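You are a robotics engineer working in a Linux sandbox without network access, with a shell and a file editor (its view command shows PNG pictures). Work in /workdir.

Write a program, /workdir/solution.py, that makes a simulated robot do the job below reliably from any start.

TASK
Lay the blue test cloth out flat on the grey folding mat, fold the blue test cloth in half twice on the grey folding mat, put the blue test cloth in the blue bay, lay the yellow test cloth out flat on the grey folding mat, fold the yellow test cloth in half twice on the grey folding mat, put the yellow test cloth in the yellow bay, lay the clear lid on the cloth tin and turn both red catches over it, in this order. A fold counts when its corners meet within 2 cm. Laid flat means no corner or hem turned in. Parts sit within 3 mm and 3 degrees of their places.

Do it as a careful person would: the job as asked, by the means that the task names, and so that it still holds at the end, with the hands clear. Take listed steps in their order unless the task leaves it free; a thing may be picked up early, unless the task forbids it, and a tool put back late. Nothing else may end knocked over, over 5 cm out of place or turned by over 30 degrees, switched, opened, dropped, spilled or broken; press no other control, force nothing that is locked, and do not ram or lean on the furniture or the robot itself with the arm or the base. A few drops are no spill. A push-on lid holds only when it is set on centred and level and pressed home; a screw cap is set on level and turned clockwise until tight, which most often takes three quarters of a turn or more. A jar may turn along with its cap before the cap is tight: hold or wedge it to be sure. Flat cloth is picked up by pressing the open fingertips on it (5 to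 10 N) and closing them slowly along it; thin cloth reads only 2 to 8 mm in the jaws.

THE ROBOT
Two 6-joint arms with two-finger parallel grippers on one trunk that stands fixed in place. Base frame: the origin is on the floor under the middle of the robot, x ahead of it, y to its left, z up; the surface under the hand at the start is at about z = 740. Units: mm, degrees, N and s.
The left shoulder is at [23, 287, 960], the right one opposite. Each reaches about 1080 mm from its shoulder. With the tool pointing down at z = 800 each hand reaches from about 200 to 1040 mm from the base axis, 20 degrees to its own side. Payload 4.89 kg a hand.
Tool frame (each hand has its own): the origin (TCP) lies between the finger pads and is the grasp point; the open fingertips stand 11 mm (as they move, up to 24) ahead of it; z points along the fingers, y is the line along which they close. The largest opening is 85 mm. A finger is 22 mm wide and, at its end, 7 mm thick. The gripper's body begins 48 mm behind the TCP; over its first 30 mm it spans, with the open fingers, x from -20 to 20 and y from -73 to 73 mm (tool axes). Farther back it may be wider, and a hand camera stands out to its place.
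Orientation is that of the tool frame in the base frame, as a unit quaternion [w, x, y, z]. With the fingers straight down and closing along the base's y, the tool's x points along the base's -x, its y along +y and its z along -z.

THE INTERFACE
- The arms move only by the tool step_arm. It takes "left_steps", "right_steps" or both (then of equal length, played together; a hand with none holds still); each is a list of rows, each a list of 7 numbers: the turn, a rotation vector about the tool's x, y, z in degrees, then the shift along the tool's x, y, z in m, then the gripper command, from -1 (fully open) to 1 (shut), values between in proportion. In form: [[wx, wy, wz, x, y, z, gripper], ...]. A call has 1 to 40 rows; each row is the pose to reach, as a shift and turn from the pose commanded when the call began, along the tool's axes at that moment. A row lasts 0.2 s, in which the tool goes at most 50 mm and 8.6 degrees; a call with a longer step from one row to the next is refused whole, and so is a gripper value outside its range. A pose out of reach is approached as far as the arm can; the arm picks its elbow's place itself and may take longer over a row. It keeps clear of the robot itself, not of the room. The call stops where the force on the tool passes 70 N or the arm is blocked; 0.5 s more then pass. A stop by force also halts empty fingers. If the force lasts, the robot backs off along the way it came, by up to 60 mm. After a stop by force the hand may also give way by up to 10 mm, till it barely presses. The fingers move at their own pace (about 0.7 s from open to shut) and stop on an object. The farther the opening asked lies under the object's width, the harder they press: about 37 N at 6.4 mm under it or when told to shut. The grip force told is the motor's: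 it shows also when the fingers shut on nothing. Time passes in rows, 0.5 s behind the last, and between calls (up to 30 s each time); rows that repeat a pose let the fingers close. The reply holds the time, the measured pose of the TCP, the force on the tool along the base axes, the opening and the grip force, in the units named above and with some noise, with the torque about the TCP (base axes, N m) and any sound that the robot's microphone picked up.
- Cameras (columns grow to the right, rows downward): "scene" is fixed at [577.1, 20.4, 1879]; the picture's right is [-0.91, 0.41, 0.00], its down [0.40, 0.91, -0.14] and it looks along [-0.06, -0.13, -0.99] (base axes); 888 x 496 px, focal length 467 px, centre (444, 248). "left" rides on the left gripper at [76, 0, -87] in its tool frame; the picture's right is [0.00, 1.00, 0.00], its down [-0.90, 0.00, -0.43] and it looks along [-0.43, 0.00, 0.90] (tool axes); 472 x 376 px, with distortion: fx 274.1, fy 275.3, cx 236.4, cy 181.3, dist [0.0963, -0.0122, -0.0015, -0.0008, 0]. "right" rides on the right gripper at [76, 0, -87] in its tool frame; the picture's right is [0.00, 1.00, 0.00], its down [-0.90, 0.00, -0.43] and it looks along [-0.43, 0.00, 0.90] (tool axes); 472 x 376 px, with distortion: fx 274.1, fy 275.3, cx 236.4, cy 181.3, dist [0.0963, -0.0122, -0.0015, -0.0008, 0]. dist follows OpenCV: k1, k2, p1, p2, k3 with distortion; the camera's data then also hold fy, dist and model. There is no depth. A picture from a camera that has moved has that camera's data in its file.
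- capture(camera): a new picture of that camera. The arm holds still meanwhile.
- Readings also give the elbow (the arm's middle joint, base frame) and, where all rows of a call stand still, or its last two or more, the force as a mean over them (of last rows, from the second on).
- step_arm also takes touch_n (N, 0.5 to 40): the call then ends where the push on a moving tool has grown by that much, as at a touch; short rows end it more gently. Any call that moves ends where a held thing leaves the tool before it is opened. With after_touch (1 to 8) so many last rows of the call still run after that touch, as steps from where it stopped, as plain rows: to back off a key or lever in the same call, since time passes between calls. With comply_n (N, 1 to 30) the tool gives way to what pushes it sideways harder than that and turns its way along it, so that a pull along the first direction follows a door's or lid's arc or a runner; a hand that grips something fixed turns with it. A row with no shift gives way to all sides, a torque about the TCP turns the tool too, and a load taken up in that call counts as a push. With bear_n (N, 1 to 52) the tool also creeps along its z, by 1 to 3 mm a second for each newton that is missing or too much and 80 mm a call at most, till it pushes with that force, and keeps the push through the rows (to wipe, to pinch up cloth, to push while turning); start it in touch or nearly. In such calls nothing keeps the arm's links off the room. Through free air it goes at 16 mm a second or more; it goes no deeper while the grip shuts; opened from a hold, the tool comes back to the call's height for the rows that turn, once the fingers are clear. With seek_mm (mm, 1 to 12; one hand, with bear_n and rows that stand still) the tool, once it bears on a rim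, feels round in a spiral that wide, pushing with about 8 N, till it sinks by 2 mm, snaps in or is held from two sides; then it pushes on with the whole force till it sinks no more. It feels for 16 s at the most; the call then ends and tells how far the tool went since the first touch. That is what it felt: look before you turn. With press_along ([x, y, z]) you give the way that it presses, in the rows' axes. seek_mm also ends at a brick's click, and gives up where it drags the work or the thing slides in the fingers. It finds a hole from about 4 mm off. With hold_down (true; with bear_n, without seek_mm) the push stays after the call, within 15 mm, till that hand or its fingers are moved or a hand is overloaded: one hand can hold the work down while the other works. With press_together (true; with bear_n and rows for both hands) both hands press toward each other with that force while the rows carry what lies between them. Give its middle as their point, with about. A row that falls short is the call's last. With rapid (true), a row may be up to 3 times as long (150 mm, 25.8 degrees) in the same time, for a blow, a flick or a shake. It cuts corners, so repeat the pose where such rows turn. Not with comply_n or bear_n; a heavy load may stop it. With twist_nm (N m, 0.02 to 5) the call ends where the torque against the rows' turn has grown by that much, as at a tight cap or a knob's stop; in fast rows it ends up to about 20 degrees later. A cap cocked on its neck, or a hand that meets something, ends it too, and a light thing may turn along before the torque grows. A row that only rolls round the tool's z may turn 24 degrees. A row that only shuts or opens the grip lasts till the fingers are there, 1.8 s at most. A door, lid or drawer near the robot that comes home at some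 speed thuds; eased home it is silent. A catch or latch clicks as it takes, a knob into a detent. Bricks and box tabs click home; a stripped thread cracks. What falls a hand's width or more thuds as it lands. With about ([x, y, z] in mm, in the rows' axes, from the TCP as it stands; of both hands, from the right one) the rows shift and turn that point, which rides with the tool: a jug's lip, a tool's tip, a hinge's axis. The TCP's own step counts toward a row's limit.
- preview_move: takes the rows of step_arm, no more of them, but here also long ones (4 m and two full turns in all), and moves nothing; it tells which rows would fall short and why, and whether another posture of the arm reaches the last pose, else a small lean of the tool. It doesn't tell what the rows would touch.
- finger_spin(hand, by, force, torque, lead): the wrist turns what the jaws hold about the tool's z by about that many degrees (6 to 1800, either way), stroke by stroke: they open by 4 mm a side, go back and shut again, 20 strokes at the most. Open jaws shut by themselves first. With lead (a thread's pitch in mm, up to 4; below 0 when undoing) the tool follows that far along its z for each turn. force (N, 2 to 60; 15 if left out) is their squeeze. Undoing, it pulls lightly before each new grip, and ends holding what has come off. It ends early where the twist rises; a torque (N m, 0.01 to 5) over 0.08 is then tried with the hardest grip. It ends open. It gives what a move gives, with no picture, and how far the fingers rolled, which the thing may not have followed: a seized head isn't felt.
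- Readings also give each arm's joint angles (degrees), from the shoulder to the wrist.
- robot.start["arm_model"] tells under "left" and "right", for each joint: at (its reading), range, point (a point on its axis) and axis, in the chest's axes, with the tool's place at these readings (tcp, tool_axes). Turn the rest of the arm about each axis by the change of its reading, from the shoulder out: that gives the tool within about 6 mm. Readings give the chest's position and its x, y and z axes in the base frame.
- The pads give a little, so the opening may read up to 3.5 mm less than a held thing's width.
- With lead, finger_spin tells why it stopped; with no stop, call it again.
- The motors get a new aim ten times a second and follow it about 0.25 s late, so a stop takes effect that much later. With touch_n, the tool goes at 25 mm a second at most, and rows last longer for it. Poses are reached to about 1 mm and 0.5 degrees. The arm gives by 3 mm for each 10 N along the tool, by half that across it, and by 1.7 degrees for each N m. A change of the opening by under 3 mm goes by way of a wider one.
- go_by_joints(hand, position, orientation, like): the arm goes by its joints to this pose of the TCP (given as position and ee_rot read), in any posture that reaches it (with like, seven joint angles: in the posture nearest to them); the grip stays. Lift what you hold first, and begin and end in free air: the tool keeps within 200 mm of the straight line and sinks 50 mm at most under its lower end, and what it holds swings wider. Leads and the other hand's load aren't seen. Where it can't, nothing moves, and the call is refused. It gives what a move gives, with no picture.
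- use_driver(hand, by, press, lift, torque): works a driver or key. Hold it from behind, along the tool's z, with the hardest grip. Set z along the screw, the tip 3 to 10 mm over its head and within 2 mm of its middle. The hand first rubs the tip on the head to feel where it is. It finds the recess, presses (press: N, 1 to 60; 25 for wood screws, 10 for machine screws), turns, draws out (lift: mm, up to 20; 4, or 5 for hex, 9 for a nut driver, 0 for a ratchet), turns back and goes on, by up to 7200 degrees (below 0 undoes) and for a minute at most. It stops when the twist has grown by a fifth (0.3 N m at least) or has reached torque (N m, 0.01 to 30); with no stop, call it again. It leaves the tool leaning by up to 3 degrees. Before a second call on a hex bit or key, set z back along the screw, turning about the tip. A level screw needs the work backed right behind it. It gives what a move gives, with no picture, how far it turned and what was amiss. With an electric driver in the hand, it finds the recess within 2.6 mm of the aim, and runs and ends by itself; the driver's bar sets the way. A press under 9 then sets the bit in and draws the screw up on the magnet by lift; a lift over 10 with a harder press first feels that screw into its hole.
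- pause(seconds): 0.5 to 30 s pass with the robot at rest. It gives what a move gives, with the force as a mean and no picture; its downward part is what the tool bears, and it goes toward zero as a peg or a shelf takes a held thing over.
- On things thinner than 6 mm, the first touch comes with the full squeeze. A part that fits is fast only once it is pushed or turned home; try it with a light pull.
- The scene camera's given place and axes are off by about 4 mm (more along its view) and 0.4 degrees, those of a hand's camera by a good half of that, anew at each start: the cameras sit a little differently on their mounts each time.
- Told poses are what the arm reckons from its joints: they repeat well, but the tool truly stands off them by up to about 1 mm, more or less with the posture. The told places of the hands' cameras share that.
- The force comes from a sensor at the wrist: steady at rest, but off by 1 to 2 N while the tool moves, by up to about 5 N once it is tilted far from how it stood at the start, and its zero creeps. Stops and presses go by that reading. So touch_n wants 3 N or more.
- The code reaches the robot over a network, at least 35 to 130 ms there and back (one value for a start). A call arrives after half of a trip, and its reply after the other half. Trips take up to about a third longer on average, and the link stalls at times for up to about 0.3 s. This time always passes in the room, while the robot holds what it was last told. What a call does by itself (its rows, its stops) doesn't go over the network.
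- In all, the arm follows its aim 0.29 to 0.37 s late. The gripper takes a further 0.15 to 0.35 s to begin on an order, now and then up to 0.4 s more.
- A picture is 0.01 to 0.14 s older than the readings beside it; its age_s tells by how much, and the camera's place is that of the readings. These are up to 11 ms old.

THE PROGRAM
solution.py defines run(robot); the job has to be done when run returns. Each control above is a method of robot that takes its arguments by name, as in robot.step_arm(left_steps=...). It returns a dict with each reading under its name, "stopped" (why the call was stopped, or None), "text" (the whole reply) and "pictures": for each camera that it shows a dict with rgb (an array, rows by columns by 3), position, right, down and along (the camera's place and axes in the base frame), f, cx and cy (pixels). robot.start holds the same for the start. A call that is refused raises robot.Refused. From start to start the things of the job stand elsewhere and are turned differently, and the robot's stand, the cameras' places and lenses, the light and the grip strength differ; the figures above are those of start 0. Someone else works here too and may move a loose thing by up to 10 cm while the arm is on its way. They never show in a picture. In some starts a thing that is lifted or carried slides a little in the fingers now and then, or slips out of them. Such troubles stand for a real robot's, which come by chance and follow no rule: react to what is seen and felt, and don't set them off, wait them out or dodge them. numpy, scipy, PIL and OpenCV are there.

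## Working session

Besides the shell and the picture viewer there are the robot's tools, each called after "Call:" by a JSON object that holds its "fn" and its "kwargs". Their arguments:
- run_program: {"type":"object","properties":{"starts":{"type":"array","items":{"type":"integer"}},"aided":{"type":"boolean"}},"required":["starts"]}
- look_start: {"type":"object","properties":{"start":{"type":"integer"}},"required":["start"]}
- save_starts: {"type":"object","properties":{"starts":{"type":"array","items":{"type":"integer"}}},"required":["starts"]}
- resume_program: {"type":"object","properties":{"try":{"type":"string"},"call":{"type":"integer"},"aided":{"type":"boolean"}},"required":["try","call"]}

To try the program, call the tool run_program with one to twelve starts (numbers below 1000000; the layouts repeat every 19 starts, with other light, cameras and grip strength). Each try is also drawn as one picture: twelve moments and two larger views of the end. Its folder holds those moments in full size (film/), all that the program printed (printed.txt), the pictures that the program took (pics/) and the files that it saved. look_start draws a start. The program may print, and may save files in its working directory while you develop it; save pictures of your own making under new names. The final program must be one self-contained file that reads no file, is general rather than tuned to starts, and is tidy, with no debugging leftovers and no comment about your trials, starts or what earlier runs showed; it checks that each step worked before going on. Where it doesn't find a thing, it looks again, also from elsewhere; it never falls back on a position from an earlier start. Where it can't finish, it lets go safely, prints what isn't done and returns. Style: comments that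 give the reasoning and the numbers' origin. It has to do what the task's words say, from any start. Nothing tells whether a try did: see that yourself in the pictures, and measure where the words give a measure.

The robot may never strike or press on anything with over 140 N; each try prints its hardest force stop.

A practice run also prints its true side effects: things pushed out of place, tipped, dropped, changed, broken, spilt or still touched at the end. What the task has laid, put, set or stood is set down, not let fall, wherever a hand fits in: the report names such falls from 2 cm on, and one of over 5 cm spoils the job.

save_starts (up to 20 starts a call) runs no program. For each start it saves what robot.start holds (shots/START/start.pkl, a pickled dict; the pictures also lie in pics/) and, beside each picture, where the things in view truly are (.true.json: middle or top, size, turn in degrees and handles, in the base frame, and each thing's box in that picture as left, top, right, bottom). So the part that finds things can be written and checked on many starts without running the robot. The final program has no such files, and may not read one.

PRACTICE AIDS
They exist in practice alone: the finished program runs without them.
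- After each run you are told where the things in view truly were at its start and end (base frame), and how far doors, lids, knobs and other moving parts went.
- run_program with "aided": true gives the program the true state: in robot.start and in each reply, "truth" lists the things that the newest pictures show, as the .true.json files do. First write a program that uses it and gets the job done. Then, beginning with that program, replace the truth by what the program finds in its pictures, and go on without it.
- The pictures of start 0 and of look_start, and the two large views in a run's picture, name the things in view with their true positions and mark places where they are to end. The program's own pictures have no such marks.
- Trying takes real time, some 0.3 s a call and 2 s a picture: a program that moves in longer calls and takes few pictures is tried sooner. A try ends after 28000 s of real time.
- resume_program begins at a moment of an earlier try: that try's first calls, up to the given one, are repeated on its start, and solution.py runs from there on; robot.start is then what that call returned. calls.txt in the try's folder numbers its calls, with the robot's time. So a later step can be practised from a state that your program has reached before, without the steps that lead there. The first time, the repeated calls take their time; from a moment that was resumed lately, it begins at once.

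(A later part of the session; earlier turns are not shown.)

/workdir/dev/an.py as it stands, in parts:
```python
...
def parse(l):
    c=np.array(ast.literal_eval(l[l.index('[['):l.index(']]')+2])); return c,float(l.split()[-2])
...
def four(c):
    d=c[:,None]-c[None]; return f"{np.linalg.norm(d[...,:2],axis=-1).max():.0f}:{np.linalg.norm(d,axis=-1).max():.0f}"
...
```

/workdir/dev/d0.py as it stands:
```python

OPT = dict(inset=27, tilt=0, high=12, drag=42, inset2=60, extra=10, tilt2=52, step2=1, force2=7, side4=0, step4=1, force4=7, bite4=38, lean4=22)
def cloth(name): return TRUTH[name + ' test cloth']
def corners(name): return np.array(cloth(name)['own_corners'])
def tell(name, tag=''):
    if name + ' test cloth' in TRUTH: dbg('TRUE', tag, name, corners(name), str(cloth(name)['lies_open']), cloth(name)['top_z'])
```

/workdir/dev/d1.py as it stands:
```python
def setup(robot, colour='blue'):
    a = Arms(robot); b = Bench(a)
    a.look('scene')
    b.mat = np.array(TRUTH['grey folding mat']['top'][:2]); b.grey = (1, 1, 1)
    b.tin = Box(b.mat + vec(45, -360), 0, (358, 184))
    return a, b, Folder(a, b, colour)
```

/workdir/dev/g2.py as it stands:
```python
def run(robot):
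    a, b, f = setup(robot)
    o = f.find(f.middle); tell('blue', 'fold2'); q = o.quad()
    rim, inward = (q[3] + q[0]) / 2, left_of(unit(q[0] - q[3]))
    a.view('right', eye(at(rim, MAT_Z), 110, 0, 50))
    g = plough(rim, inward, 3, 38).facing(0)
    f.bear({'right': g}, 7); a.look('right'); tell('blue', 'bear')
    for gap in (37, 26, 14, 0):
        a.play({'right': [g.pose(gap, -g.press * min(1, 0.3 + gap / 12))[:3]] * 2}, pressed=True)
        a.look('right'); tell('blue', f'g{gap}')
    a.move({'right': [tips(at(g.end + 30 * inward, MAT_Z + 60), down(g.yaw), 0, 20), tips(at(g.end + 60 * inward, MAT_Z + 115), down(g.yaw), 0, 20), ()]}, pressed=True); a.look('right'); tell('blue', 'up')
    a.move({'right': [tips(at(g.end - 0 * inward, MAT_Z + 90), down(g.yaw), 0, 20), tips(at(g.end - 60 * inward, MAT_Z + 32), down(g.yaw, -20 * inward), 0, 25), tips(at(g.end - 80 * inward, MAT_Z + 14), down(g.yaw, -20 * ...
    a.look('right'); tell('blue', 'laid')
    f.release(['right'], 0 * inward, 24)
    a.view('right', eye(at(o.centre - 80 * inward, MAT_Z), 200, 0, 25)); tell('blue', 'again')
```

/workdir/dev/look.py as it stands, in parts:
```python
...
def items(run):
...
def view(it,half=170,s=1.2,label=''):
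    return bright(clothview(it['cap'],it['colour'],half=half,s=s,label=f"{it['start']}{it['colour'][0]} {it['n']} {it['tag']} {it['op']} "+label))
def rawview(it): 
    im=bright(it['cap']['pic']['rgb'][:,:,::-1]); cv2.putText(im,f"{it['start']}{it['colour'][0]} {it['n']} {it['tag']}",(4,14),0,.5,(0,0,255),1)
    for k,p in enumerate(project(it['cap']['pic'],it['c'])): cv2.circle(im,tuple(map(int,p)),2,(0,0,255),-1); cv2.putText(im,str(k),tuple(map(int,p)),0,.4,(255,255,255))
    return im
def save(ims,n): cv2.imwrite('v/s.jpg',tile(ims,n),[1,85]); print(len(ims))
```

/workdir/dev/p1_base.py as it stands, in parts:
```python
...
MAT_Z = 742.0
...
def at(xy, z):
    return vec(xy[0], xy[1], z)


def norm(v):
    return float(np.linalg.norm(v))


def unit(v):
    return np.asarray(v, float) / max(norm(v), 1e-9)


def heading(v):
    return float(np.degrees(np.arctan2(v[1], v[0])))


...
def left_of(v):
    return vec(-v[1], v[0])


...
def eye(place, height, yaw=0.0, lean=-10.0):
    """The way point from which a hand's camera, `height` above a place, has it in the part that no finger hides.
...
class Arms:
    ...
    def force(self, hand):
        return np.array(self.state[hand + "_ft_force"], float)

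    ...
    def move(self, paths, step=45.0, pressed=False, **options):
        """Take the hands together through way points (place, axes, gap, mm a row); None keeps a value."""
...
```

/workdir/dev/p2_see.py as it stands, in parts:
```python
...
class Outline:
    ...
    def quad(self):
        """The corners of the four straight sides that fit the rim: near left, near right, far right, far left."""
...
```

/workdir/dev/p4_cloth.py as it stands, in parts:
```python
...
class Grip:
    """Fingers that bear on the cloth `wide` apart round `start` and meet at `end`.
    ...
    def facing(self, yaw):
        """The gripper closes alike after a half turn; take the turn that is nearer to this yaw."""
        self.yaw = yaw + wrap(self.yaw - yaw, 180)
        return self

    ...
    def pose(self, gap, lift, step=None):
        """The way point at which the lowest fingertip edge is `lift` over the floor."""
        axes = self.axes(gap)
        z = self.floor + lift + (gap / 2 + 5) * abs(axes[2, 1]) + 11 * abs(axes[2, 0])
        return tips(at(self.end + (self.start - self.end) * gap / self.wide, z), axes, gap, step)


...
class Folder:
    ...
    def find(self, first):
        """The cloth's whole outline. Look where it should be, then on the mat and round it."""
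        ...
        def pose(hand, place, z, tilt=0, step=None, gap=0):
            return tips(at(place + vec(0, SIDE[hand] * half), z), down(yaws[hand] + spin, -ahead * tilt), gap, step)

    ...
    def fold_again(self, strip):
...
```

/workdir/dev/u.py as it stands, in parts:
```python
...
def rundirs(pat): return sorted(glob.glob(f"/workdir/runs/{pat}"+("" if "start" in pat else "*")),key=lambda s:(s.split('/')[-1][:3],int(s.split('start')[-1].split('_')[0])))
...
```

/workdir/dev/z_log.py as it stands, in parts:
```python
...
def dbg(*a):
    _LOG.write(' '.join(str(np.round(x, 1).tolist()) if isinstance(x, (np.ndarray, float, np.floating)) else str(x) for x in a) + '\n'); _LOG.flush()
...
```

View /workdir/dev/v/s.jpg

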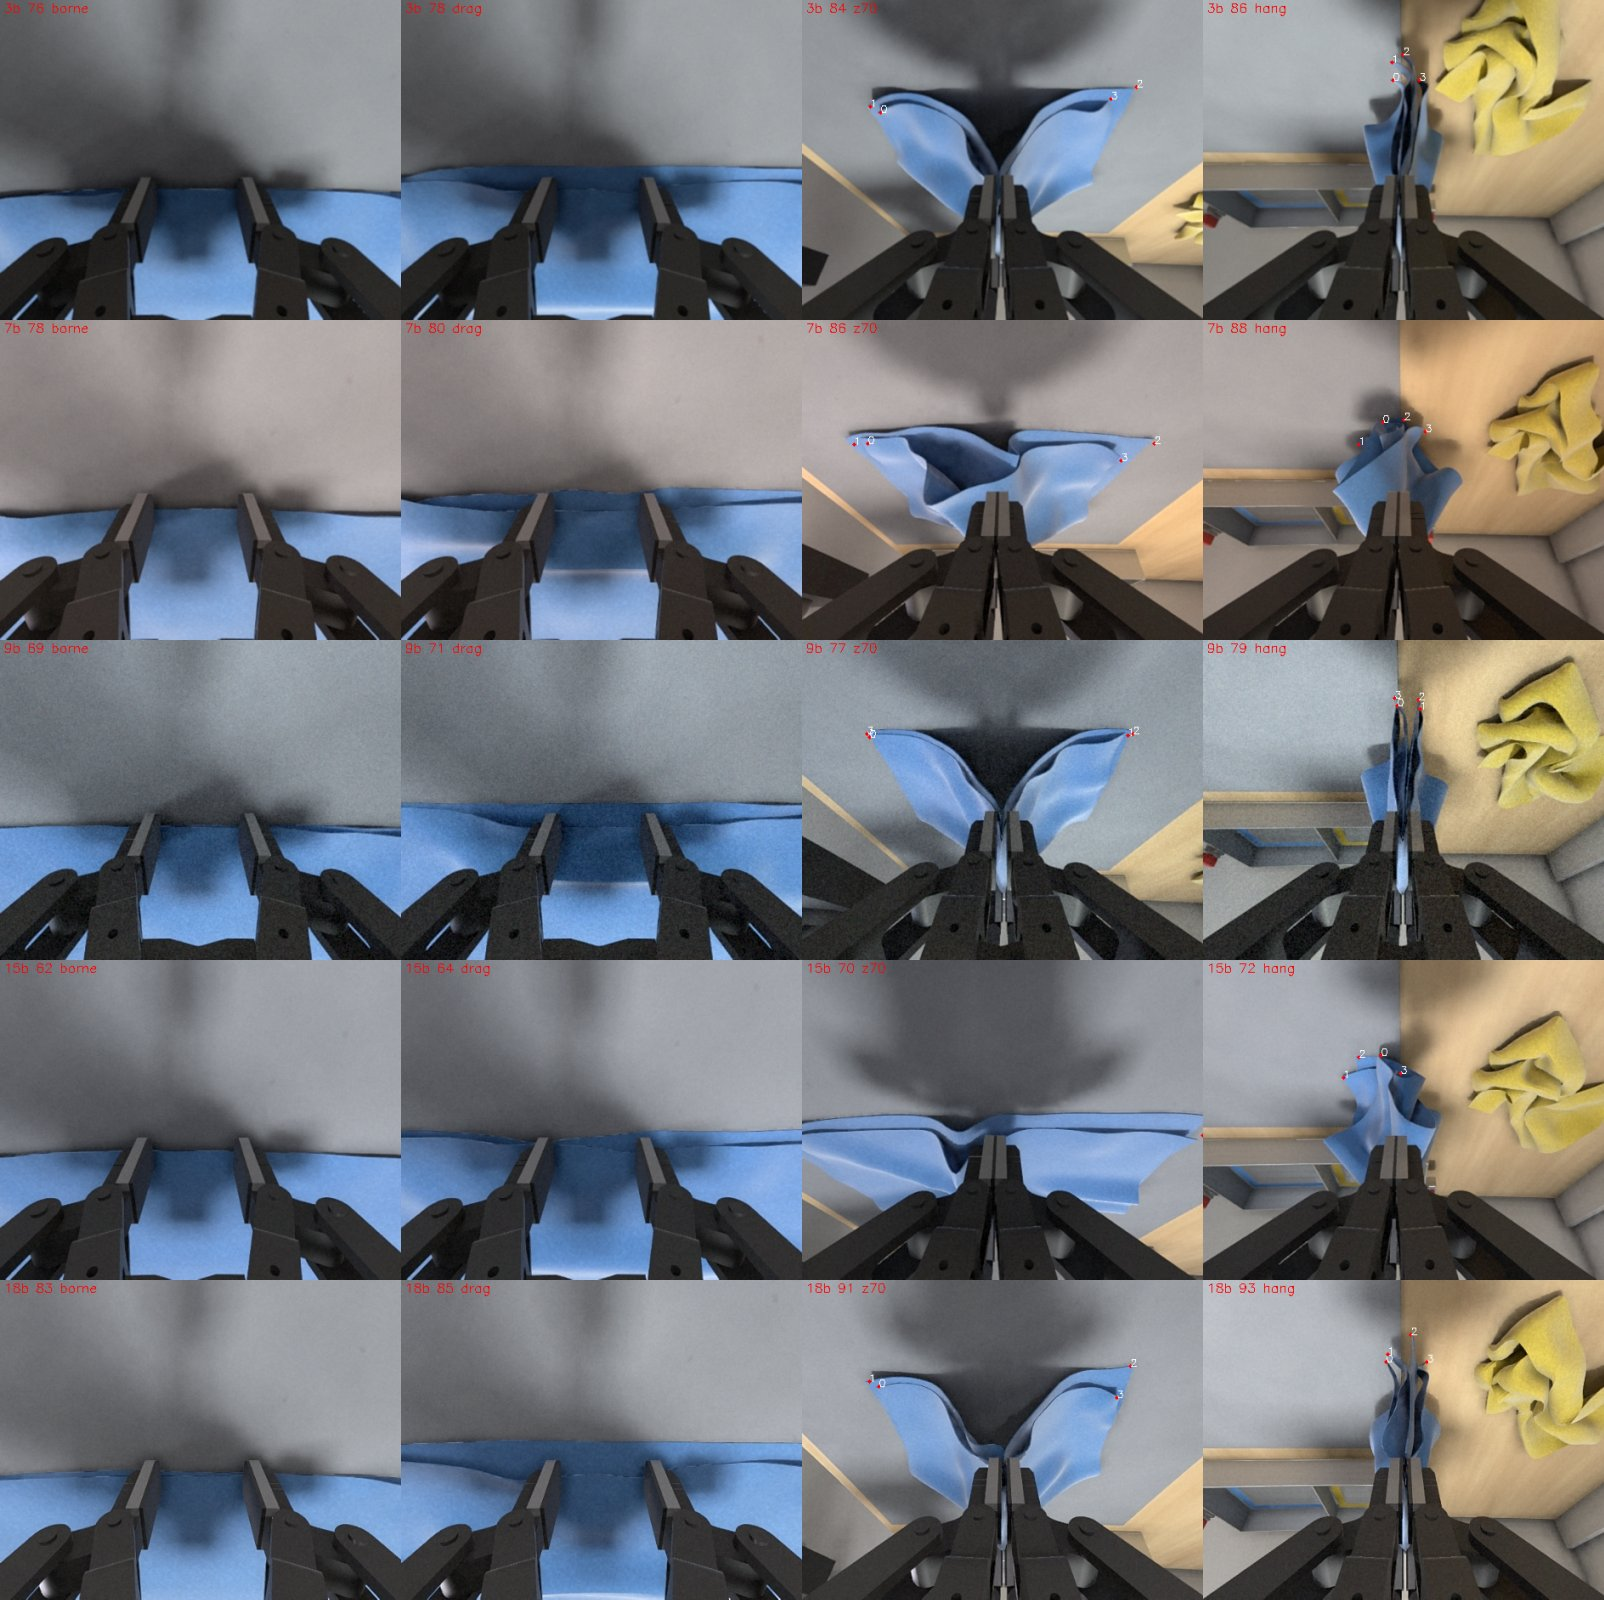

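```bash
cd /workdir/dev; grep -il -E "iron|unset|crease|sweep|wipe" *.py; for f in e*.py x*.py y*.py g2.py g3.py; do echo "$f: $(wc -l < $f) $(grep -oE "tell\([^)]*\)" $f | tr '\n' ' ' | cut -c1-150)"; done; ls ../runs | cut -c1-3 | uniq -c | tr '\n' ' '
```

```text
e9.py
p4_cloth.py
p4_old.py
raw.py
x10.py
x9.py
e1.py: 24 
e10.py: 8 tell(colour, 'it') tell(colour, 'fold1') tell(colour, 'fold2') 
e11.py: 23 tell(colour, f'z{z}') tell(colour, 'it') tell(colour, 'fold1') tell(colour, 'fold2') 
e12.py: 13 tell(colour, 'it') tell(colour, f'held {gl} {gr} {hold}') tell(colour, 'free') tell(colour, 'later') 
e13.py: 8 tell(colour, 'it') tell(colour, 'fold1') tell(colour, 'fold2') 
e14.py: 17 tell(colour, 'free') 
e15.py: 14 tell(colour, 'it') tell(colour, 'under') tell(colour, name) 
e2.py: 19 
e3.py: 35 tell(name, 'lay1') tell(name, 'hang') tell(name, 'lay2') 
e4.py: 21 tell(name,'hang') tell(name,'taut') tell(name,'laid') tell(name,'flat') 
e5.py: 45 tell(name,'hang') tell(name,'taut') tell(name,'laid') tell(name,'flat') tell(name,'after') 
e6.py: 12 tell(colour, f'it{it}') 
e7.py: 22 tell(colour, f'it{it}') 
e8.py: 52 tell(colour, f'it{it}') tell(colour, 'fold1') tell(colour, 'fold2') tell(colour, 'hang') tell(colour, 'bay') 
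e9.py: 27 
x10.py: 211 tell(name, tag='') tell(s.spy, 'shut') tell(s.spy, 'up') tell(colour, 'hang') tell(colour, 'hang') tell(colour, 'bay') 
x13.py: 36 tell(colour, 'held') tell(colour, 'over') tell(colour, 'held') tell(colour, 'over') 
x6.py: 121 tell(name, tag='') 
x8.py: 160 tell(name, tag='') 
x9.py: 90 tell(colour, 'hang') 
x_common.py: 23 tell(name, tag='') 
y1.py: 42 
y2.py: 11 
g2.py: 15 tell('blue', 'fold2') tell('blue', 'bear') tell('blue', f'g{gap}') tell('blue', 'up') tell('blue', 'laid') tell('blue', 'again') 
g3.py: 26 
      1 002       4 003       8 004       1 005       6 006      10 007      12 008      12 009       1 010       1 011       1 012       1 013       1 014       1 015       1 016       1 017       1 018       1 019       1 020       1 021       1 022       1 023       1 024       1 025       1 026       1 027       1 028       1 029       1 030       1 031       1 032       1 033       1 034       3 035       6 036       6 037       4 038       4 039      12 040      12 041       1 042       1 043       1 044       1 045       1 046       1 047       1 048       1 049      12 050 
```

```bash
cd /workdir/dev; python3 - <<'E'
from an import *
for d in rundirs('050'):
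    print(d.split('start')[1])
    for l in open(d+'/log.txt'):
        w=l.split()
        if l.startswith('TRUE') and (w[1].startswith(('it','smooth'))):
            c,op=parse(l); print('   ',w[1],op,[int(z-742) for z in c[:,2]],end='')
        if l.startswith('CHOICE'): print(' ',w[1],end='')
    print()
E
```

```text
0
    it0 0.4 [-1, -1, 22, 3]    it1 0.61 [1, 1, 36, 4]  points    it2 0.97 [8, 5, 10, 11]    smooth 0.99 [5, 2, 10, 12]
2
    it0 0.34 [-1, -1, -1, 3]    it1 0.38 [1, 1, 1, 1]  points    it2 0.37 [1, 1, 8, 1]  points    it3 0.49 [1, 1, 10, 1]  points    it4 0.57 [1, 12, 6, 1]  points    it5 0.95 [10, 11, 1, 1]    smooth 0.98 [1, 11, 1, 1]
3
    it0 0.34 [-1, -1, -1, 5]    it1 0.36 [0, 1, 0, 13]  points    it2 0.7 [1, 1, 13, 1]  points    it3 0.9 [20, 1, 17, 1]    smooth 0.88 [6, 1, 15, 1]  quad    it4 0.97 [21, 1, 13, 5]    smooth 1.0 [14, 1, 4, 1]
4
    it0 0.4 [-1, -1, 22, 3]    it1 0.61 [0, 1, 1, 3]  points    it2 0.38 [30, 32, 1, 4]  hem    it3 0.49 [18, 1, 1, 16]  points    it4 0.6 [7, 5, 2, 1]  hem    it5 0.65 [6, 1, 1, 1]
5
    it0 0.4 [-1, -1, 4, 6]    it1 0.5 [1, 3, 1, 2]  points    it2 0.56 [3, 10, 1, 12]  points    it3 0.99 [5, 10, 1, 10]
7
    it0 0.31 [-1, -1, -1, 5]    it1 0.47 [7, 1, 1, 4]  points    it2 0.89 [1, 1, 1, 7]    smooth 0.94 [1, 1, 1, 8]  quad    it3 0.96 [1, 1, 1, 24]    smooth 1.0 [1, 1, 1, 20]
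9
    it0 0.38 [-1, -1, -1, 5]    it1 0.34 [39, 8, 1, 28]  points    it2 0.35 [42, 7, 1, 27]  points    it3 0.51 [45, 1, 1, 14]  hem    it4 0.97 [1, 2, 1, 1]    smooth 0.98 [1, 1, 1, 1]
11
    it0 0.4 [-1, -1, 22, 3]    it1 0.56 [1, 1, 8, 6]  points    it2 0.92 [2, 0, 16, 9]    smooth 0.98 [3, 1, 1, 8]  quad    it3 0.94 [2, 1, 1, 23]    smooth 1.0 [3, 1, 4, 20]
14
    it0 0.4 [-1, -1, 22, 3]    it1 0.55 [1, 1, 15, 2]  points    it2 0.96 [3, 1, 11, 11]    smooth 1.0 [1, 1, 11, 11]
15
    it0 0.4 [-1, -1, 22, 3]    it1 0.45 [1, 1, 17, 7]  points    it2 0.9 [1, 1, 22, 4]    smooth 0.98 [1, 1, 10, 4]  quad    it3 1.0 [1, 1, 1, 7]
16
    it0 0.35 [-1, -1, 3, 5]    it1 0.48 [1, 10, 1, 9]  points    it2 0.66 [12, 8, 1, 1]  points    it3 0.92 [1, 12, 2, 1]    smooth 0.95 [1, 12, 3, 5]  quad    it4 0.97 [1, 9, 1, 8]    smooth 0.99 [1, 9, 1, 8]
18
    it0 0.34 [-1, -1, -1, 7]    it1 0.51 [1, 0, 14, 5]  hem    it2 0.66 [1, 1, 1, 7]  points    it3 0.64 [1, 1, 1, 9]  points    it4 0.95 [1, 0, 1, 11]    smooth 0.99 [1, 1, 1, 7]  quad    it5 0.96 [1, 1, 3, 3]    smooth 0.99 [2, 1, 2, 12]
```

```bash
cd /workdir/dev; cat e12.py e14.py e15.py; for r in 020 021 022 023 024 025 026 027 028 029 030 031 032 033 034; do for d in ../runs/${r}*; do echo "$d: $(grep TRUE $d/log.txt | awk '{print $2,$3}' | tr '\n' ',' | cut -c1-120)"; done; done
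```

```text
def run(robot):
    j = Job(robot); a = j.arms
    colour = 'blue'
    a.look('right'); tell(colour, 'it')
    for gl, gr, hold in ((5, 3.5, 0), (5, 3.5, 8), (0, 0, 0), (0, 0, 8)):
        c = corners(colour)[:, :2]; m = c.mean(0)
        grips = {'left': plough(c[2], unit(m - c[2]), 39), 'right': plough(c[0], unit(m - c[0]), 39)}
        grips['left'].shut, grips['right'].shut = gl, gr
        j.take(grips); a.look('left'); tell(colour, f'held {gl} {gr} {hold}')
        if hold: robot.pause(seconds=hold)
        a.move({h: [g.pose(0, 4, 12), g.pose(25, 4), g.pose(51, 4), (), g.pose(51, 60)] for h, g in grips.items()})
        a.look('left'); a.look('right'); tell(colour, 'free')
    robot.pause(seconds=5); a.look('left'); tell(colour, 'later')
def run(robot):
    j = Job(robot); a = j.arms
    colour = 'blue'
    o = j.see(colour)
    fold1X(j, o, colour)
    a.look('left')
    for kind, step, force in (('E', 3.6, 7), ('B', 3.6, 7), ('E', 2.5, 7), ('B', 5, 7), ('E', 5, 7), ('B', 2.5, 10), ('E', 3.6, 12)):
        c = corners(colour); idx = np.argsort(c[:, 0]); pairs = {'left': idx[:2], 'right': idx[2:]}
        grips = {}
        for h, sx in (('left', 1), ('right', -1)):
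            p = c[pairs[h], :2]; tip = vec(p[:, 0].min() if sx > 0 else p[:, 0].max(), p[:, 1].mean()) - vec(sx * 3, 0)
            grips[h] = plough(tip + vec(0, 9), vec(sx, 0), 38, step=step).face(-90 * SIDE[h]) if kind == 'E' else plough(tip, unit(vec(sx, 1)), 40, step=step).face(-45 if h == 'left' else 45)
        j.take(grips, force, 7)
        a.move({h: [g.pose(0, 45)] for h, g in grips.items()}); a.look('left'); d = corners(colour)
        dbg('TRUE', kind, step, force, *[f"{h} z0={c[p, 2] - 742} z={d[p, 2] - 787} in={np.round((d[p, :2] - grips[h].end) @ unit(grips[h].end - grips[h].start))}" for h, p in pairs.items()])
        a.move({h: [g.pose(0, 5, 20), g.pose(25, 5), g.pose(51, 5), (), g.pose(51, 60)] for h, g in grips.items()})
        a.look('left'); tell(colour, 'free')
def run(robot):
    j = Job(robot); a = j.arms
    colour = 'blue'; h = 'left'
    a.look('right'); tell(colour, 'it')
    a.go('right', *j.park('right')[:2])
    for name, d1, f, hold in (('touch', 5, 3, 0), ('hold', 5, 3, 6), ('mid', 14, 10, 0), ('mid2', 24, 10, 0), ('hard', 14, 30, 0)):
        c = corners(colour)[:, :2]; m = c.mean(0); inw = unit(m - c[3]); tip = m - inw * 192
        P = lambda d, z, st=None: tips(at(tip + inw * d, MAT_Z + z), down(wrap(heading(inw) + 90, 180)), 0, st)
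        a.move({h: [P(50, 50), P(50, 9), P(d1, 7, 10), ()]})
        a.move({h: [P(d1, -12, 2)]}, touch_n=f)
        if hold: robot.pause(seconds=hold)
        dbg('GRIP', a.force('left'), a.pos(h)); a.look('left'); tell(colour, 'under')
        a.move({h: [P(d1, 60)]})
        a.look('left'); tell(colour, name)
../runs/020_start24: it blue,hang blue,fold1 blue,tent blue,open blue,regrip blue,hang blue,fold2 blue,
../runs/021_start24: it blue,hang blue,fold1 blue,tent blue,down blue,regrip blue,level blue,hang blue,fold2 blue,
../runs/022_start24: it blue,hang blue,fold1 blue,tent blue,open blue,down blue,regrip blue,hang blue,fold2 blue,
../runs/023_start24: it blue,hang blue,fold1 blue,tent blue,grip blue,level blue,hang blue,fold2 blue,
../runs/024_start24: it blue,hang blue,fold1 blue,z50 blue,z85 blue,z130 blue,z205 blue,fold2 blue,
../runs/025_start24: it blue,held 5,free blue,held 5,free blue,held 0,free blue,held 0,free blue,later blue,
../runs/026_start24: it blue,hang blue,fold1 blue,held blue,over blue,fold2 blue,
../runs/027_start24: it blue,hang blue,fold1 blue,held blue,over blue,fold2 blue,
../runs/028_start24: hang blue,E 3.6,free blue,B 3.6,free blue,E 2.5,free blue,B 5,free blue,E 5,free blue,B 2.5,free blue,E 3.6,free blue,
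../runs/029_start24: it blue,hang blue,fold1 blue,held blue,over blue,fold2 blue,
../runs/030_start34: it blue,hang blue,fold1 blue,held blue,over blue,fold2 blue,
../runs/031_start24: it blue,touch blue,press blue,long blue,wipe blue,hard blue,
../runs/032_start24: it blue,under blue,touch blue,under blue,hold blue,under blue,mid blue,under blue,mid2 blue,under blue,hard blue,
../runs/033_start24: it blue,hang blue,fold1 blue,held blue,over blue,fold2 blue,
../runs/034_start34: it blue,hang blue,fold1 blue,held blue,over blue,fold2 blue,
```

```bash
cd /workdir/dev; for r in 025 031 032; do grep TRUE ../runs/${r}*/log.txt | cut -c1-200; echo; done
```

```text
TRUE it blue [[401.0, -211.0, 743.0], [666.0, -196.0, 749.0], [671.0, 66.0, 744.0], [405.0, 52.0, 760.0]] 1.0 760.0
TRUE held 5 3.5 0 blue [[427.0, -183.0, 762.0], [665.0, -195.0, 751.0], [638.0, 45.0, 780.0], [407.0, 52.0, 760.0]] 0.94 780.0
TRUE free blue [[402.0, -207.0, 743.0], [663.0, -195.0, 752.0], [660.0, 61.0, 751.0], [407.0, 52.0, 760.0]] 0.96 760.0
TRUE held 5 3.5 8 blue [[436.0, -187.0, 773.0], [661.0, -195.0, 753.0], [636.0, 32.0, 791.0], [407.0, 52.0, 760.0]] 0.91 791.0
TRUE free blue [[404.0, -204.0, 743.0], [661.0, -195.0, 753.0], [660.0, 58.0, 755.0], [407.0, 52.0, 760.0]] 0.94 760.0
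TRUE held 0 0 0 blue [[430.0, -176.0, 768.0], [660.0, -194.0, 754.0], [634.0, 31.0, 786.0], [408.0, 51.0, 760.0]] 0.89 786.0
TRUE free blue [[407.0, -204.0, 743.0], [660.0, -194.0, 754.0], [662.0, 59.0, 749.0], [408.0, 51.0, 760.0]] 0.93 760.0
TRUE held 0 0 8 blue [[432.0, -174.0, 770.0], [660.0, -194.0, 754.0], [634.0, 32.0, 770.0], [408.0, 50.0, 760.0]] 0.9 780.0
TRUE free blue [[411.0, -202.0, 743.0], [660.0, -194.0, 754.0], [662.0, 61.0, 750.0], [413.0, 53.0, 760.0]] 0.94 760.0
TRUE later blue [[411.0, -202.0, 743.0], [660.0, -194.0, 754.0], [662.0, 61.0, 750.0], [413.0, 53.0, 760.0]] 0.94 760.0

TRUE it blue [[401.0, -211.0, 743.0], [666.0, -196.0, 749.0], [671.0, 66.0, 744.0], [405.0, 52.0, 760.0]] 1.0 760.0
TRUE touch blue [[416.0, -222.0, 743.0], [680.0, -208.0, 746.0], [681.0, 57.0, 746.0], [414.0, 44.0, 758.0]] 1.0 758.0
TRUE press blue [[416.0, -222.0, 743.0], [679.0, -209.0, 743.0], [681.0, 57.0, 746.0], [414.0, 45.0, 758.0]] 1.0 758.0
TRUE long blue [[416.0, -222.0, 743.0], [677.0, -207.0, 743.0], [681.0, 57.0, 746.0], [413.0, 45.0, 758.0]] 1.0 758.0
TRUE wipe blue [[428.0, -231.0, 743.0], [685.0, -213.0, 743.0], [691.0, 46.0, 746.0], [421.0, 37.0, 760.0]] 1.0 760.0
TRUE hard blue [[428.0, -231.0, 743.0], [685.0, -213.0, 743.0], [691.0, 46.0, 746.0], [421.0, 37.0, 759.0]] 1.0 759.0

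TRUE it blue [[401.0, -211.0, 743.0], [666.0, -196.0, 749.0], [671.0, 66.0, 744.0], [405.0, 52.0, 760.0]] 1.0 760.0
TRUE under blue [[401.0, -211.0, 743.0], [666.0, -196.0, 749.0], [671.0, 66.0, 744.0], [398.0, 59.0, 742.0]] 1.0 755.0
TRUE touch blue [[401.0, -211.0, 743.0], [666.0, -196.0, 749.0], [671.0, 66.0, 744.0], [403.0, 56.0, 758.0]] 1.0 758.0
TRUE under blue [[401.0, -211.0, 743.0], [666.0, -196.0, 749.0], [671.0, 66.0, 744.0], [398.0, 60.0, 742.0]] 1.0 755.0
TRUE hold blue [[401.0, -211.0, 743.0], [666.0, -196.0, 749.0], [671.0, 66.0, 744.0], [403.0, 56.0, 758.0]] 1.0 758.0
TRUE under blue [[401.0, -211.0, 743.0], [666.0, -196.0, 749.0], [671.0, 66.0, 744.0], [398.0, 60.0, 742.0]] 1.0 755.0
TRUE mid blue [[401.0, -211.0, 743.0], [666.0, -196.0, 749.0], [671.0, 66.0, 744.0], [403.0, 56.0, 758.0]] 1.0 758.0
TRUE under blue [[401.0, -211.0, 743.0], [666.0, -196.0, 749.0], [671.0, 66.0, 744.0], [398.0, 60.0, 745.0]] 1.0 755.0
TRUE mid2 blue [[401.0, -211.0, 743.0], [666.0, -196.0, 749.0], [671.0, 66.0, 744.0], [402.0, 57.0, 757.0]] 1.0 757.0
TRUE under blue [[401.0, -211.0, 743.0], [666.0, -196.0, 749.0], [671.0, 66.0, 744.0], [398.0, 61.0, 742.0]] 1.0 755.0
TRUE hard blue [[401.0, -211.0, 743.0], [666.0, -196.0, 749.0], [671.0, 66.0, 744.0], [402.0, 57.0, 757.0]] 1.0 757.0
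```

```bash
cd /workdir/dev; cat > t22.py <<'E'
from an import *
import sys
rows=[]
for run in sys.argv[1:]:
  for d in rundirs(run):
    hist=None
    L=open(d+'/log.txt').read().split('\n')
    for i,l in enumerate(L):
        w=l.split()
        if not w: continue
        if l.startswith('TRUE') and w[1].startswith(('it','smooth')):
            c,op=parse(l); col=w[2]
            if w[1]=='it0': hist=[[] for _ in range(4)]; kind='F'
            elif w[1].startswith('it'): kind='F'
            last=c; lop=op; first=True
        elif l.startswith('CHOICE'):
            k=dict(x.split('=') for x in w[2:]); kind='B' if w[1]=='points' else 'H'+k.get('inset','')
        elif l.startswith('GRIP') and hist is not None and first:
            first=False
            # position of the hands in the call before
            m=re.findall(r' ([lr]):(\[[^\]]*\])',L[i-1])
            for h,p in m:
                p=np.array(ast.literal_eval(p))
                for j in range(4):
                    dd=np.linalg.norm(p[:2]-last[j,:2])
                    if dd<70: hist[j].append(f"{kind}:{dd:.0f}")
        if l.startswith('TRUE') and w[1]=='fold1' and hist is not None:
            if lop>=.95:
                for j in range(4):
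                    a,b,o=last[(j+1)%4],last[(j-1)%4],last[(j+2)%4]
                    rows.append((int(last[j,2]-742),run,d.split('start')[1]+col[0],j,' '.join(hist[j])))
            hist=None
for r in sorted(rows): print(*r)
E
python3 t22.py 040 041 050 | awk '{printf "%s | ", $0; if (NR%3==0) print ""}'
```

```text
1 040 1b 0 F:31 H44:59 H44:60 H0:36 H27:48 | 1 040 4y 2 H44:62 H44:55 H44:56 | 1 040 4y 3 H44:59 H44:62 | 
1 040 8y 1 B:37 H27:40 | 1 040 8y 2 F:24 H0:37 | 1 040 8y 3 H0:35 | 
1 041 0b 1 F:38 | 1 041 0b 2 B:41 H44:61 H44:59 | 1 041 0y 1 B:7 | 
1 041 0y 2 F:25 B:22 | 1 041 0y 3 B:41 H27:40 | 1 041 10b 1 F:40 | 
1 041 10y 0 H44:60 | 1 041 10y 1 B:41 | 1 041 10y 2 F:26 B:30 | 
1 041 10y 3 B:33 H44:56 | 1 041 11b 0 F:27 | 1 041 11b 1 F:37 | 
1 041 11b 2 B:43 | 1 041 11y 0 F:41 H44:53 | 1 041 11y 1 F:41 H44:51 | 
1 041 11y 3 B:38 | 1 041 12b 1 F:40 B:34 B:36 H44:45 | 1 041 12b 3  | 
1 041 12y 0 B:40 H27:39 | 1 041 12y 1  | 1 041 12y 2 F:28 B:23 | 
1 041 12y 3 B:40 H27:38 | 1 041 13b 1 F:39 H27:43 | 1 041 13y 2 B:10 H44:45 H44:50 | 
1 041 14b 0 F:29 | 1 041 14b 2 B:37 | 1 041 14y 0 B:40 H27:44 | 
1 041 14y 1 B:25 H27:60 H44:59 | 1 041 14y 2 F:24 B:28 H44:58 | 1 041 14y 3 H27:46 | 
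1 041 15b 1 F:37 B:37 H27:43 | 1 041 15y 0 F:58 B:50 | 1 041 15y 1 F:39 B:39 B:36 | 
1 041 16b 2 B:39 B:40 H44:54 | 1 041 16b 3 B:34 B:35 H44:53 H27:45 | 1 041 16y 0 B:39 | 
1 041 16y 1 B:24 | 1 041 16y 3 H27:43 | 1 041 18b 1 F:41 B:39 B:40 H44:46 | 
1 041 18b 3 B:35 H44:47 | 1 041 18y 0 F:56 H27:46 | 1 041 18y 2 B:11 | 
1 041 18y 3  | 1 041 2b 0 H27:48 | 1 041 2b 1 B:47 B:45 H27:44 | 
1 041 2y 3 H27:46 H27:34 | 1 041 7b 1 F:22 B:22 H27:46 | 1 041 7b 2 H27:49 | 
1 041 7b 3 H27:47 | 1 041 7y 0 F:17 B:33 | 1 041 7y 1 B:39 | 
1 041 7y 2 B:39 H44:43 | 1 041 9b 0 H44:61 H27:45 | 1 041 9b 1 B:5 H44:34 H27:49 | 
1 041 9b 2 F:36 B:39 | 1 041 9y 0 B:39 B:39 H27:41 | 1 041 9y 1 B:40 B:34 | 
1 041 9y 2 F:20 B:30 | 1 050 11b 1 F:37 B:28 | 1 050 14b 0 F:29 | 
1 050 14b 1 F:37 | 1 050 15b 0 F:28 | 1 050 15b 1 F:38 B:18 | 
1 050 15b 2 B:37 H27:46 | 1 050 16b 0 F:32 B:36 | 1 050 16b 2 H27:44 | 
1 050 18b 1 F:41 H27:30 B:36 | 1 050 2b 0 F:60 B:41 B:38 B:41 | 1 050 2b 2 B:66 | 
1 050 2b 3 B:40 B:43 B:40 | 1 050 3b 1 F:24 B:12 B:20 | 1 050 3b 3 H27:41 | 
1 050 5b 2 B:29 | 1 050 7b 0 F:60 B:13 | 1 050 7b 1 F:22 | 
1 050 7b 2 B:67 H27:46 | 1 050 9b 0 B:28 B:33 | 1 050 9b 1 B:46 B:28 H27:45 | 
1 050 9b 2 F:37 B:40 B:38 H27:45 | 1 050 9b 3  | 2 040 1b 1 F:39 H44:53 H44:50 H0:34 H27:43 | 
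2 040 1b 2 B:40 H44:53 H0:30 H0:32 | 2 040 4y 0 F:55 H44:60 B:37 H27:39 H44:52 | 2 041 15b 3 B:34 | 
2 050 0b 1 F:38 | 2 050 18b 0 F:35 | 2 050 18b 2 B:39 B:39 H27:40 | 
3 041 0b 0 F:28 | 3 041 0b 3 B:38 H44:56 H44:58 | 3 041 10b 0 F:30 | 
3 041 12b 2 B:38 | 3 041 13y 3 B:40 H44:43 H44:48 | 3 041 16b 1 F:41 B:42 | 
3 041 2y 0 F:65 B:40 H44:47 H27:41 | 3 041 2y 1 F:38 H27:41 B:15 H44:48 | 3 041 7y 3 B:63 H44:66 | 
3 050 11b 0 F:28 | 4 041 0y 0 B:36 H27:43 | 4 041 13y 0  | 
4 041 2b 2 F:33 B:32 B:35 | 4 050 11b 2 B:41 H27:43 | 4 050 3b 2 B:63 B:37 H27:40 | 
5 040 8y 0 B:34 H27:39 | 5 041 13b 0 F:53 B:55 H27:45 | 5 041 13b 2 B:38 | 
5 041 16y 2 F:32 H27:46 | 5 050 0b 0 F:28 | 5 050 5b 0 F:27 B:38 | 
6 040 1b 3 B:40 H44:44 H0:27 H0:25 | 6 041 14b 1 F:37 | 7 041 12b 0 F:43 B:40 H44:54 | 
7 041 13b 3 B:41 B:39 | 7 041 15b 0 F:28 B:64 | 7 041 16b 0 F:33 B:59 H27:39 | 
7 041 18b 0 F:34 B:39 H44:55 | 7 041 18b 2 B:17 B:38 H44:50 | 7 041 2y 2 F:22 H27:20 H27:29 | 
7 050 15b 3 H27:40 | 8 041 9b 3 H44:54 | 8 050 16b 3 B:42 | 
9 041 15y 2 B:37 | 9 041 9y 3 B:38 H27:32 | 9 050 16b 1 F:41 B:36 H27:35 | 
10 040 4y 1 F:38 H44:53 B:41 H27:38 H44:50 | 10 041 14b 3 B:39 | 10 041 15y 3 B:38 | 
10 041 18y 1 F:39 B:38 H27:38 | 10 050 0b 2 B:28 | 10 050 5b 1 F:39 B:35 | 
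10 050 5b 3 B:40 B:35 | 11 041 10b 2 B:36 | 11 041 10b 3 B:40 | 
11 041 11y 2 B:38 | 11 041 2b 3 H27:41 | 11 050 14b 2 B:37 | 
11 050 14b 3 B:38 | 11 050 2b 1 F:22 B:25 B:20 | 12 041 13y 1 F:37 | 
12 041 7b 0 F:59 B:54 H27:44 | 12 050 0b 3 B:38 | 12 050 18b 3 B:37 H27:40 | 
14 041 15b 2 B:42 H27:41 | 14 050 3b 0 B:31 | 17 041 11b 3 B:38 | 
20 050 11b 3 H27:39 | 20 050 7b 3 B:37 H27:37 | 
```

```bash
cd /workdir/dev; python3 - <<'E'
from look import *
from an import four
ims=[]
for it in items('050'):
    if it['start'] in ('0','2','3','9','16'):
        if it['tag'] in ('open4','shut4','entry'): ims.append(cv2.resize(rawview(it),None,fx=.8,fy=.8,interpolation=cv2.INTER_AREA))
        if it['tag'] in ('fold2','bay'): ims.append(view(it,110,.73,four(it['c'])))
save(ims,5)
E
grep -h -E "TRUE (fold1|fold2|bay)" ../runs/050*/log.txt | awk '{printf "%s %s | ", $2, $NF-742; if (NR%3==0) print ""}'
```

```text
25
fold1 29 | fold2 27 | bay 32 | 
fold1 18 | fold2 24 | bay 23 | 
fold1 22 | fold2 32 | bay 25 | 
fold1 14 | fold2 45 | bay 38 | 
fold1 11 | fold2 32 | bay 27 | 
fold1 18 | fold2 28 | bay 42 | 
fold1 18 | fold2 26 | bay 22 | 
fold1 21 | fold2 33 | bay 30 | 
fold1 46 | fold1 46 | fold2 51 | 
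bay 68 | fold1 18 | fold2 30 | 
bay 28 | fold1 17 | fold2 46 | 
bay 45 | fold1 8 | fold2 32 | 
bay 34 | /workdir/dev/look.py:6: RuntimeWarning: divide by zero encountered in divide
  im=im.astype(np.float32); return np.clip(255*(im/np.percentile(im,98))**0.8*0.85,0,255).astype(np.uint8).copy()
/workdir/dev/look.py:6: RuntimeWarning: invalid value encountered in divide
  im=im.astype(np.float32); return np.clip(255*(im/np.percentile(im,98))**0.8*0.85,0,255).astype(np.uint8).copy()
/workdir/dev/look.py:6: RuntimeWarning: invalid value encountered in cast
  im=im.astype(np.float32); return np.clip(255*(im/np.percentile(im,98))**0.8*0.85,0,255).astype(np.uint8).copy()
```

View /workdir/dev/v/s.jpg

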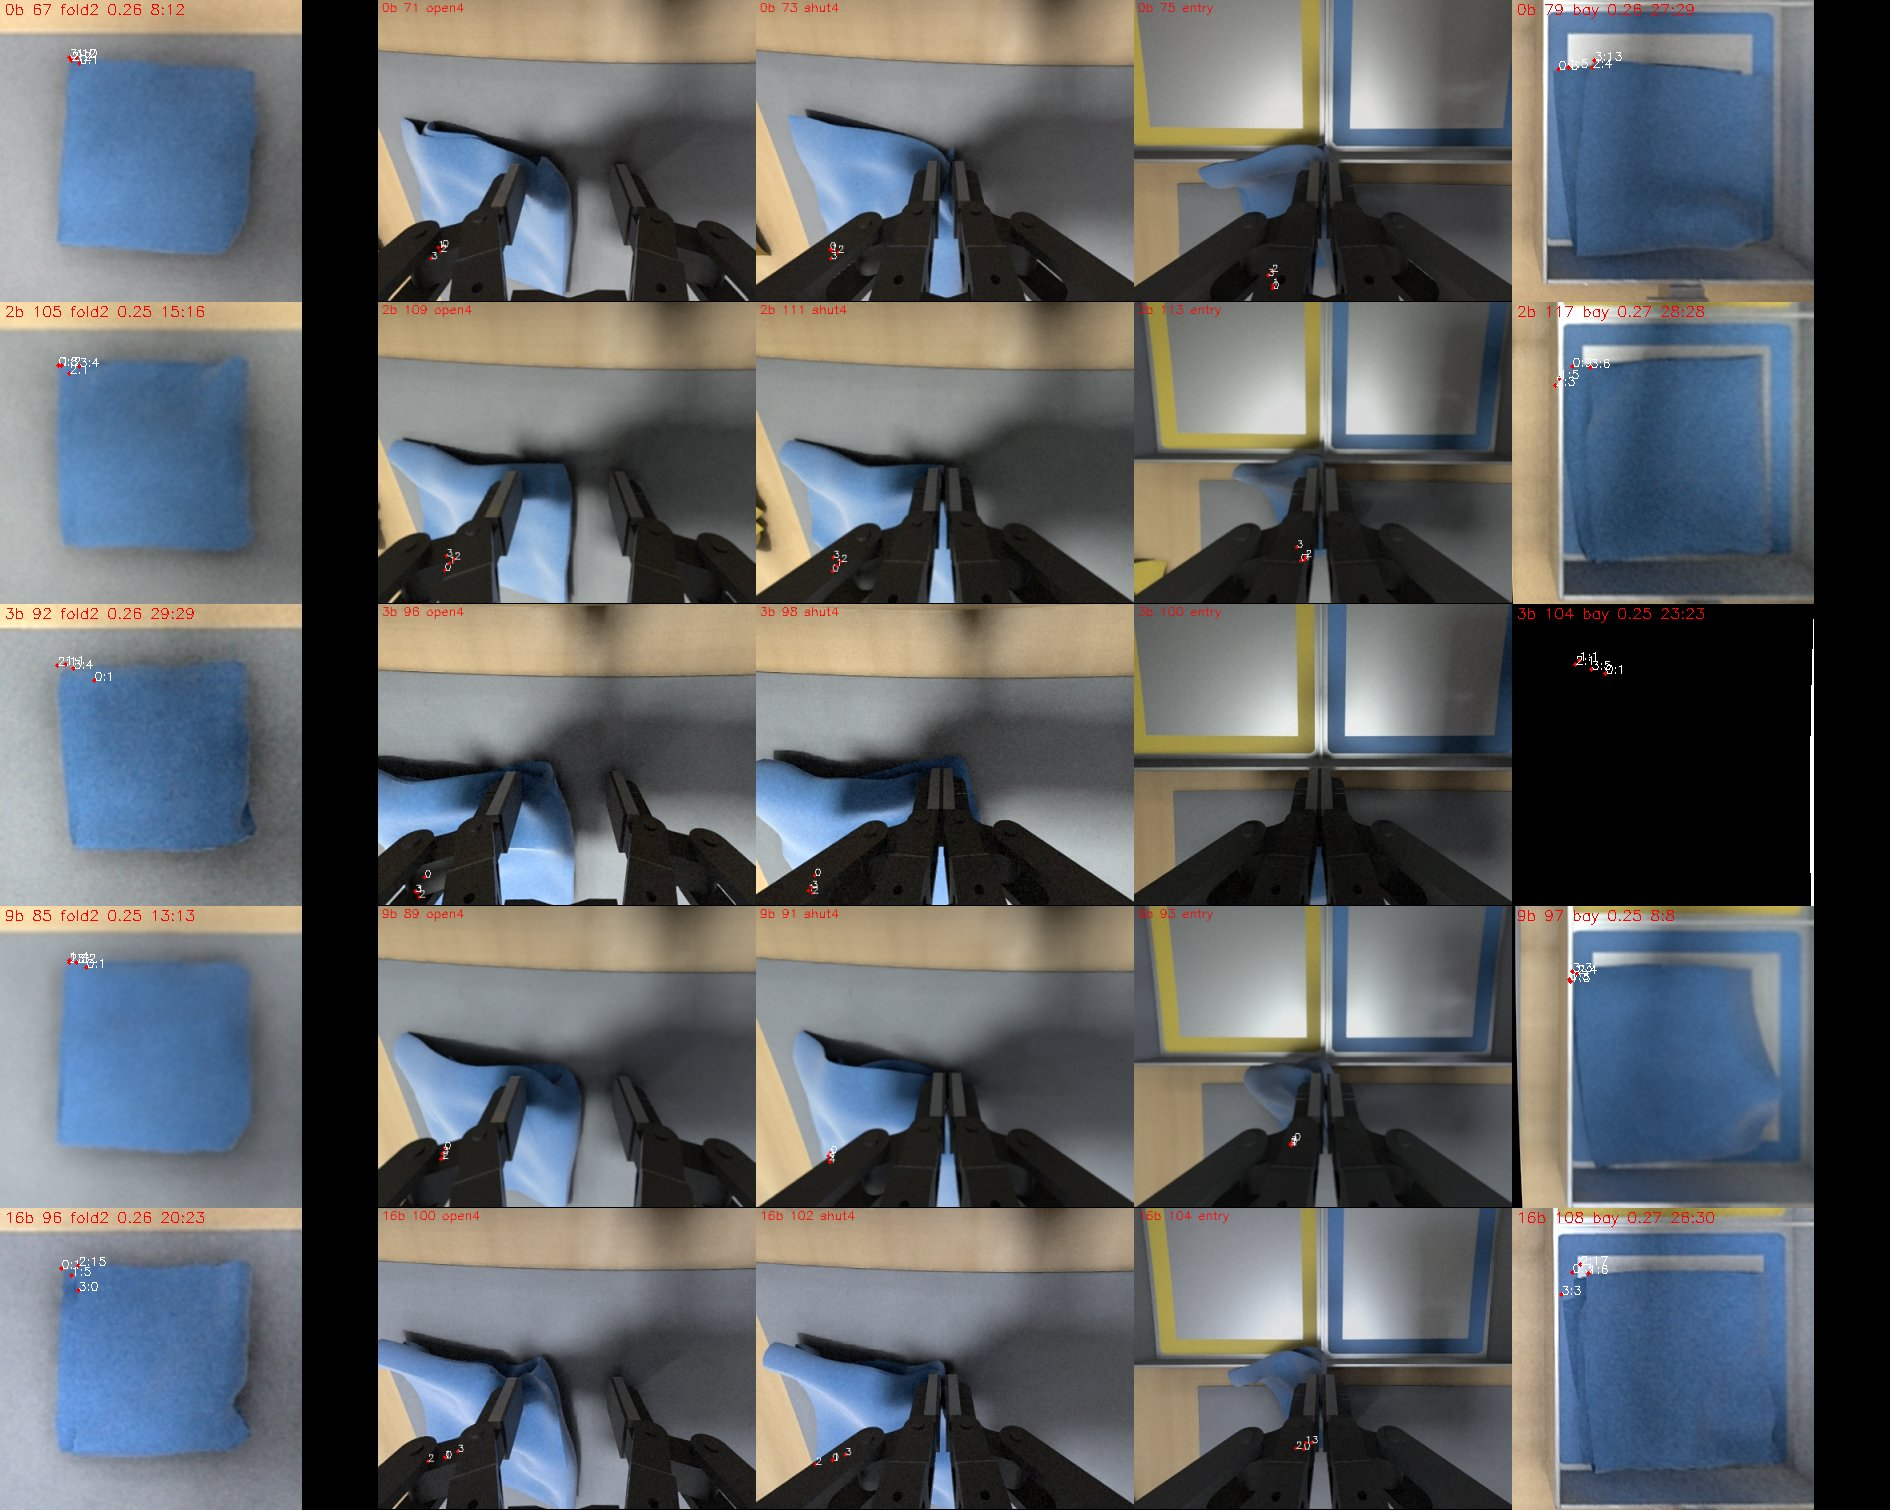

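```bash
cd /workdir/dev; grep -n -B1 "TRUE fold1" ../runs/050_start18/log.txt | cut -c1-150; grep -n -B1 "TRUE fold2" ../runs/050_start{0,2}/log.txt | cut -c1-150; cat > g4.py <<'E'
def press(a, spot, yaw, force, wide=63):
    g = Grip(spot, spot, wide, yaw).facing(0)
    a.move({'right': [g.pose(wide, 35), g.pose(wide, 8, 14), g.pose(wide, 3 - force / 3, 6), (), ()]})
    dbg('NOTE', a.force('right'))
    a.move({'right': [g.pose(wide, 35, 20)]}, pressed=True)
def run(robot):
    a, b, f = setup(robot)
    o = f.find(f.middle); q = o.quad(); tell('blue', 'fold1')
    side = lambda: a.view('right', eye(at(q[1:3].mean(0), MAT_Z), 130, 90, 50))
    side(); tell('blue', 'before')
    along = unit(q[2] - q[1]); inward = left_of(along)
    for shares in ((-70, 70), (-92, -35, 35, 92)):
        for s in shares:
            press(a, q[1:3].mean(0) + s * along + 9 * inward, heading(along) + 90, 10)
        side(); tell('blue', 'pressed')
    o = f.find(f.middle); tell('blue', 'fold1')
    OPT.update(drag2=19, lean2=24, tilt2=25)
    f.fold_again(o); o = f.find(f.middle); tell('blue', 'fold2')
E
./mk.sh p1_base.py p2_see.py p3_bench.py p4_cloth.py d0.py d1.py g4.py; sed -n 70,80p ../runs/050_start18/calls.txt | cut -c1-100
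```

```text
121-[79 569s t=None] capture  {'camera': 'right'}
122:TRUE fold1 blue [[401.0, -35.0, 754.0], [397.0, -34.0, 755.0], [669.0, -30.0, 743.0], [663.0, -40.0, 756.0]] 0.51 760.0
../runs/050_start0/log.txt-95-[67 487s t=None] capture  {'camera': 'right'}
../runs/050_start0/log.txt:96:TRUE fold2 blue [[702.0, -152.0, 743.0], [706.0, -150.0, 744.0], [704.0, -146.0, 744.0], [706.0, -145.0, 752.0]] 0.26 76
--
../runs/050_start2/log.txt-153-[105 853s t=None] capture  {'camera': 'right'}
../runs/050_start2/log.txt:154:TRUE fold2 blue [[652.0, -181.0, 750.0], [652.0, -183.0, 744.0], [646.0, -189.0, 743.0], [651.0, -196.0, 746.0]] 0.25 7
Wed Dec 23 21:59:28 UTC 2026
70 147.5 s step_arm
71 147.6 s capture
72 150.7 s step_arm
73 152.3 s step_arm
74 156.0 s step_arm
75 157.1 s step_arm
76 162.1 s step_arm
77 164.5 s step_arm
78 167.8 s step_arm
79 167.8 s capture
80 171.2 s step_arm
```

```bash
cd /workdir/dev; sed -i 's/wide, yaw).facing(0)/wide, yaw).facing(90)/' g4.py; ./mk.sh p1_base.py p2_see.py p3_bench.py p4_cloth.py d0.py d1.py g4.py
```

```text
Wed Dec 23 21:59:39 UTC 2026
```

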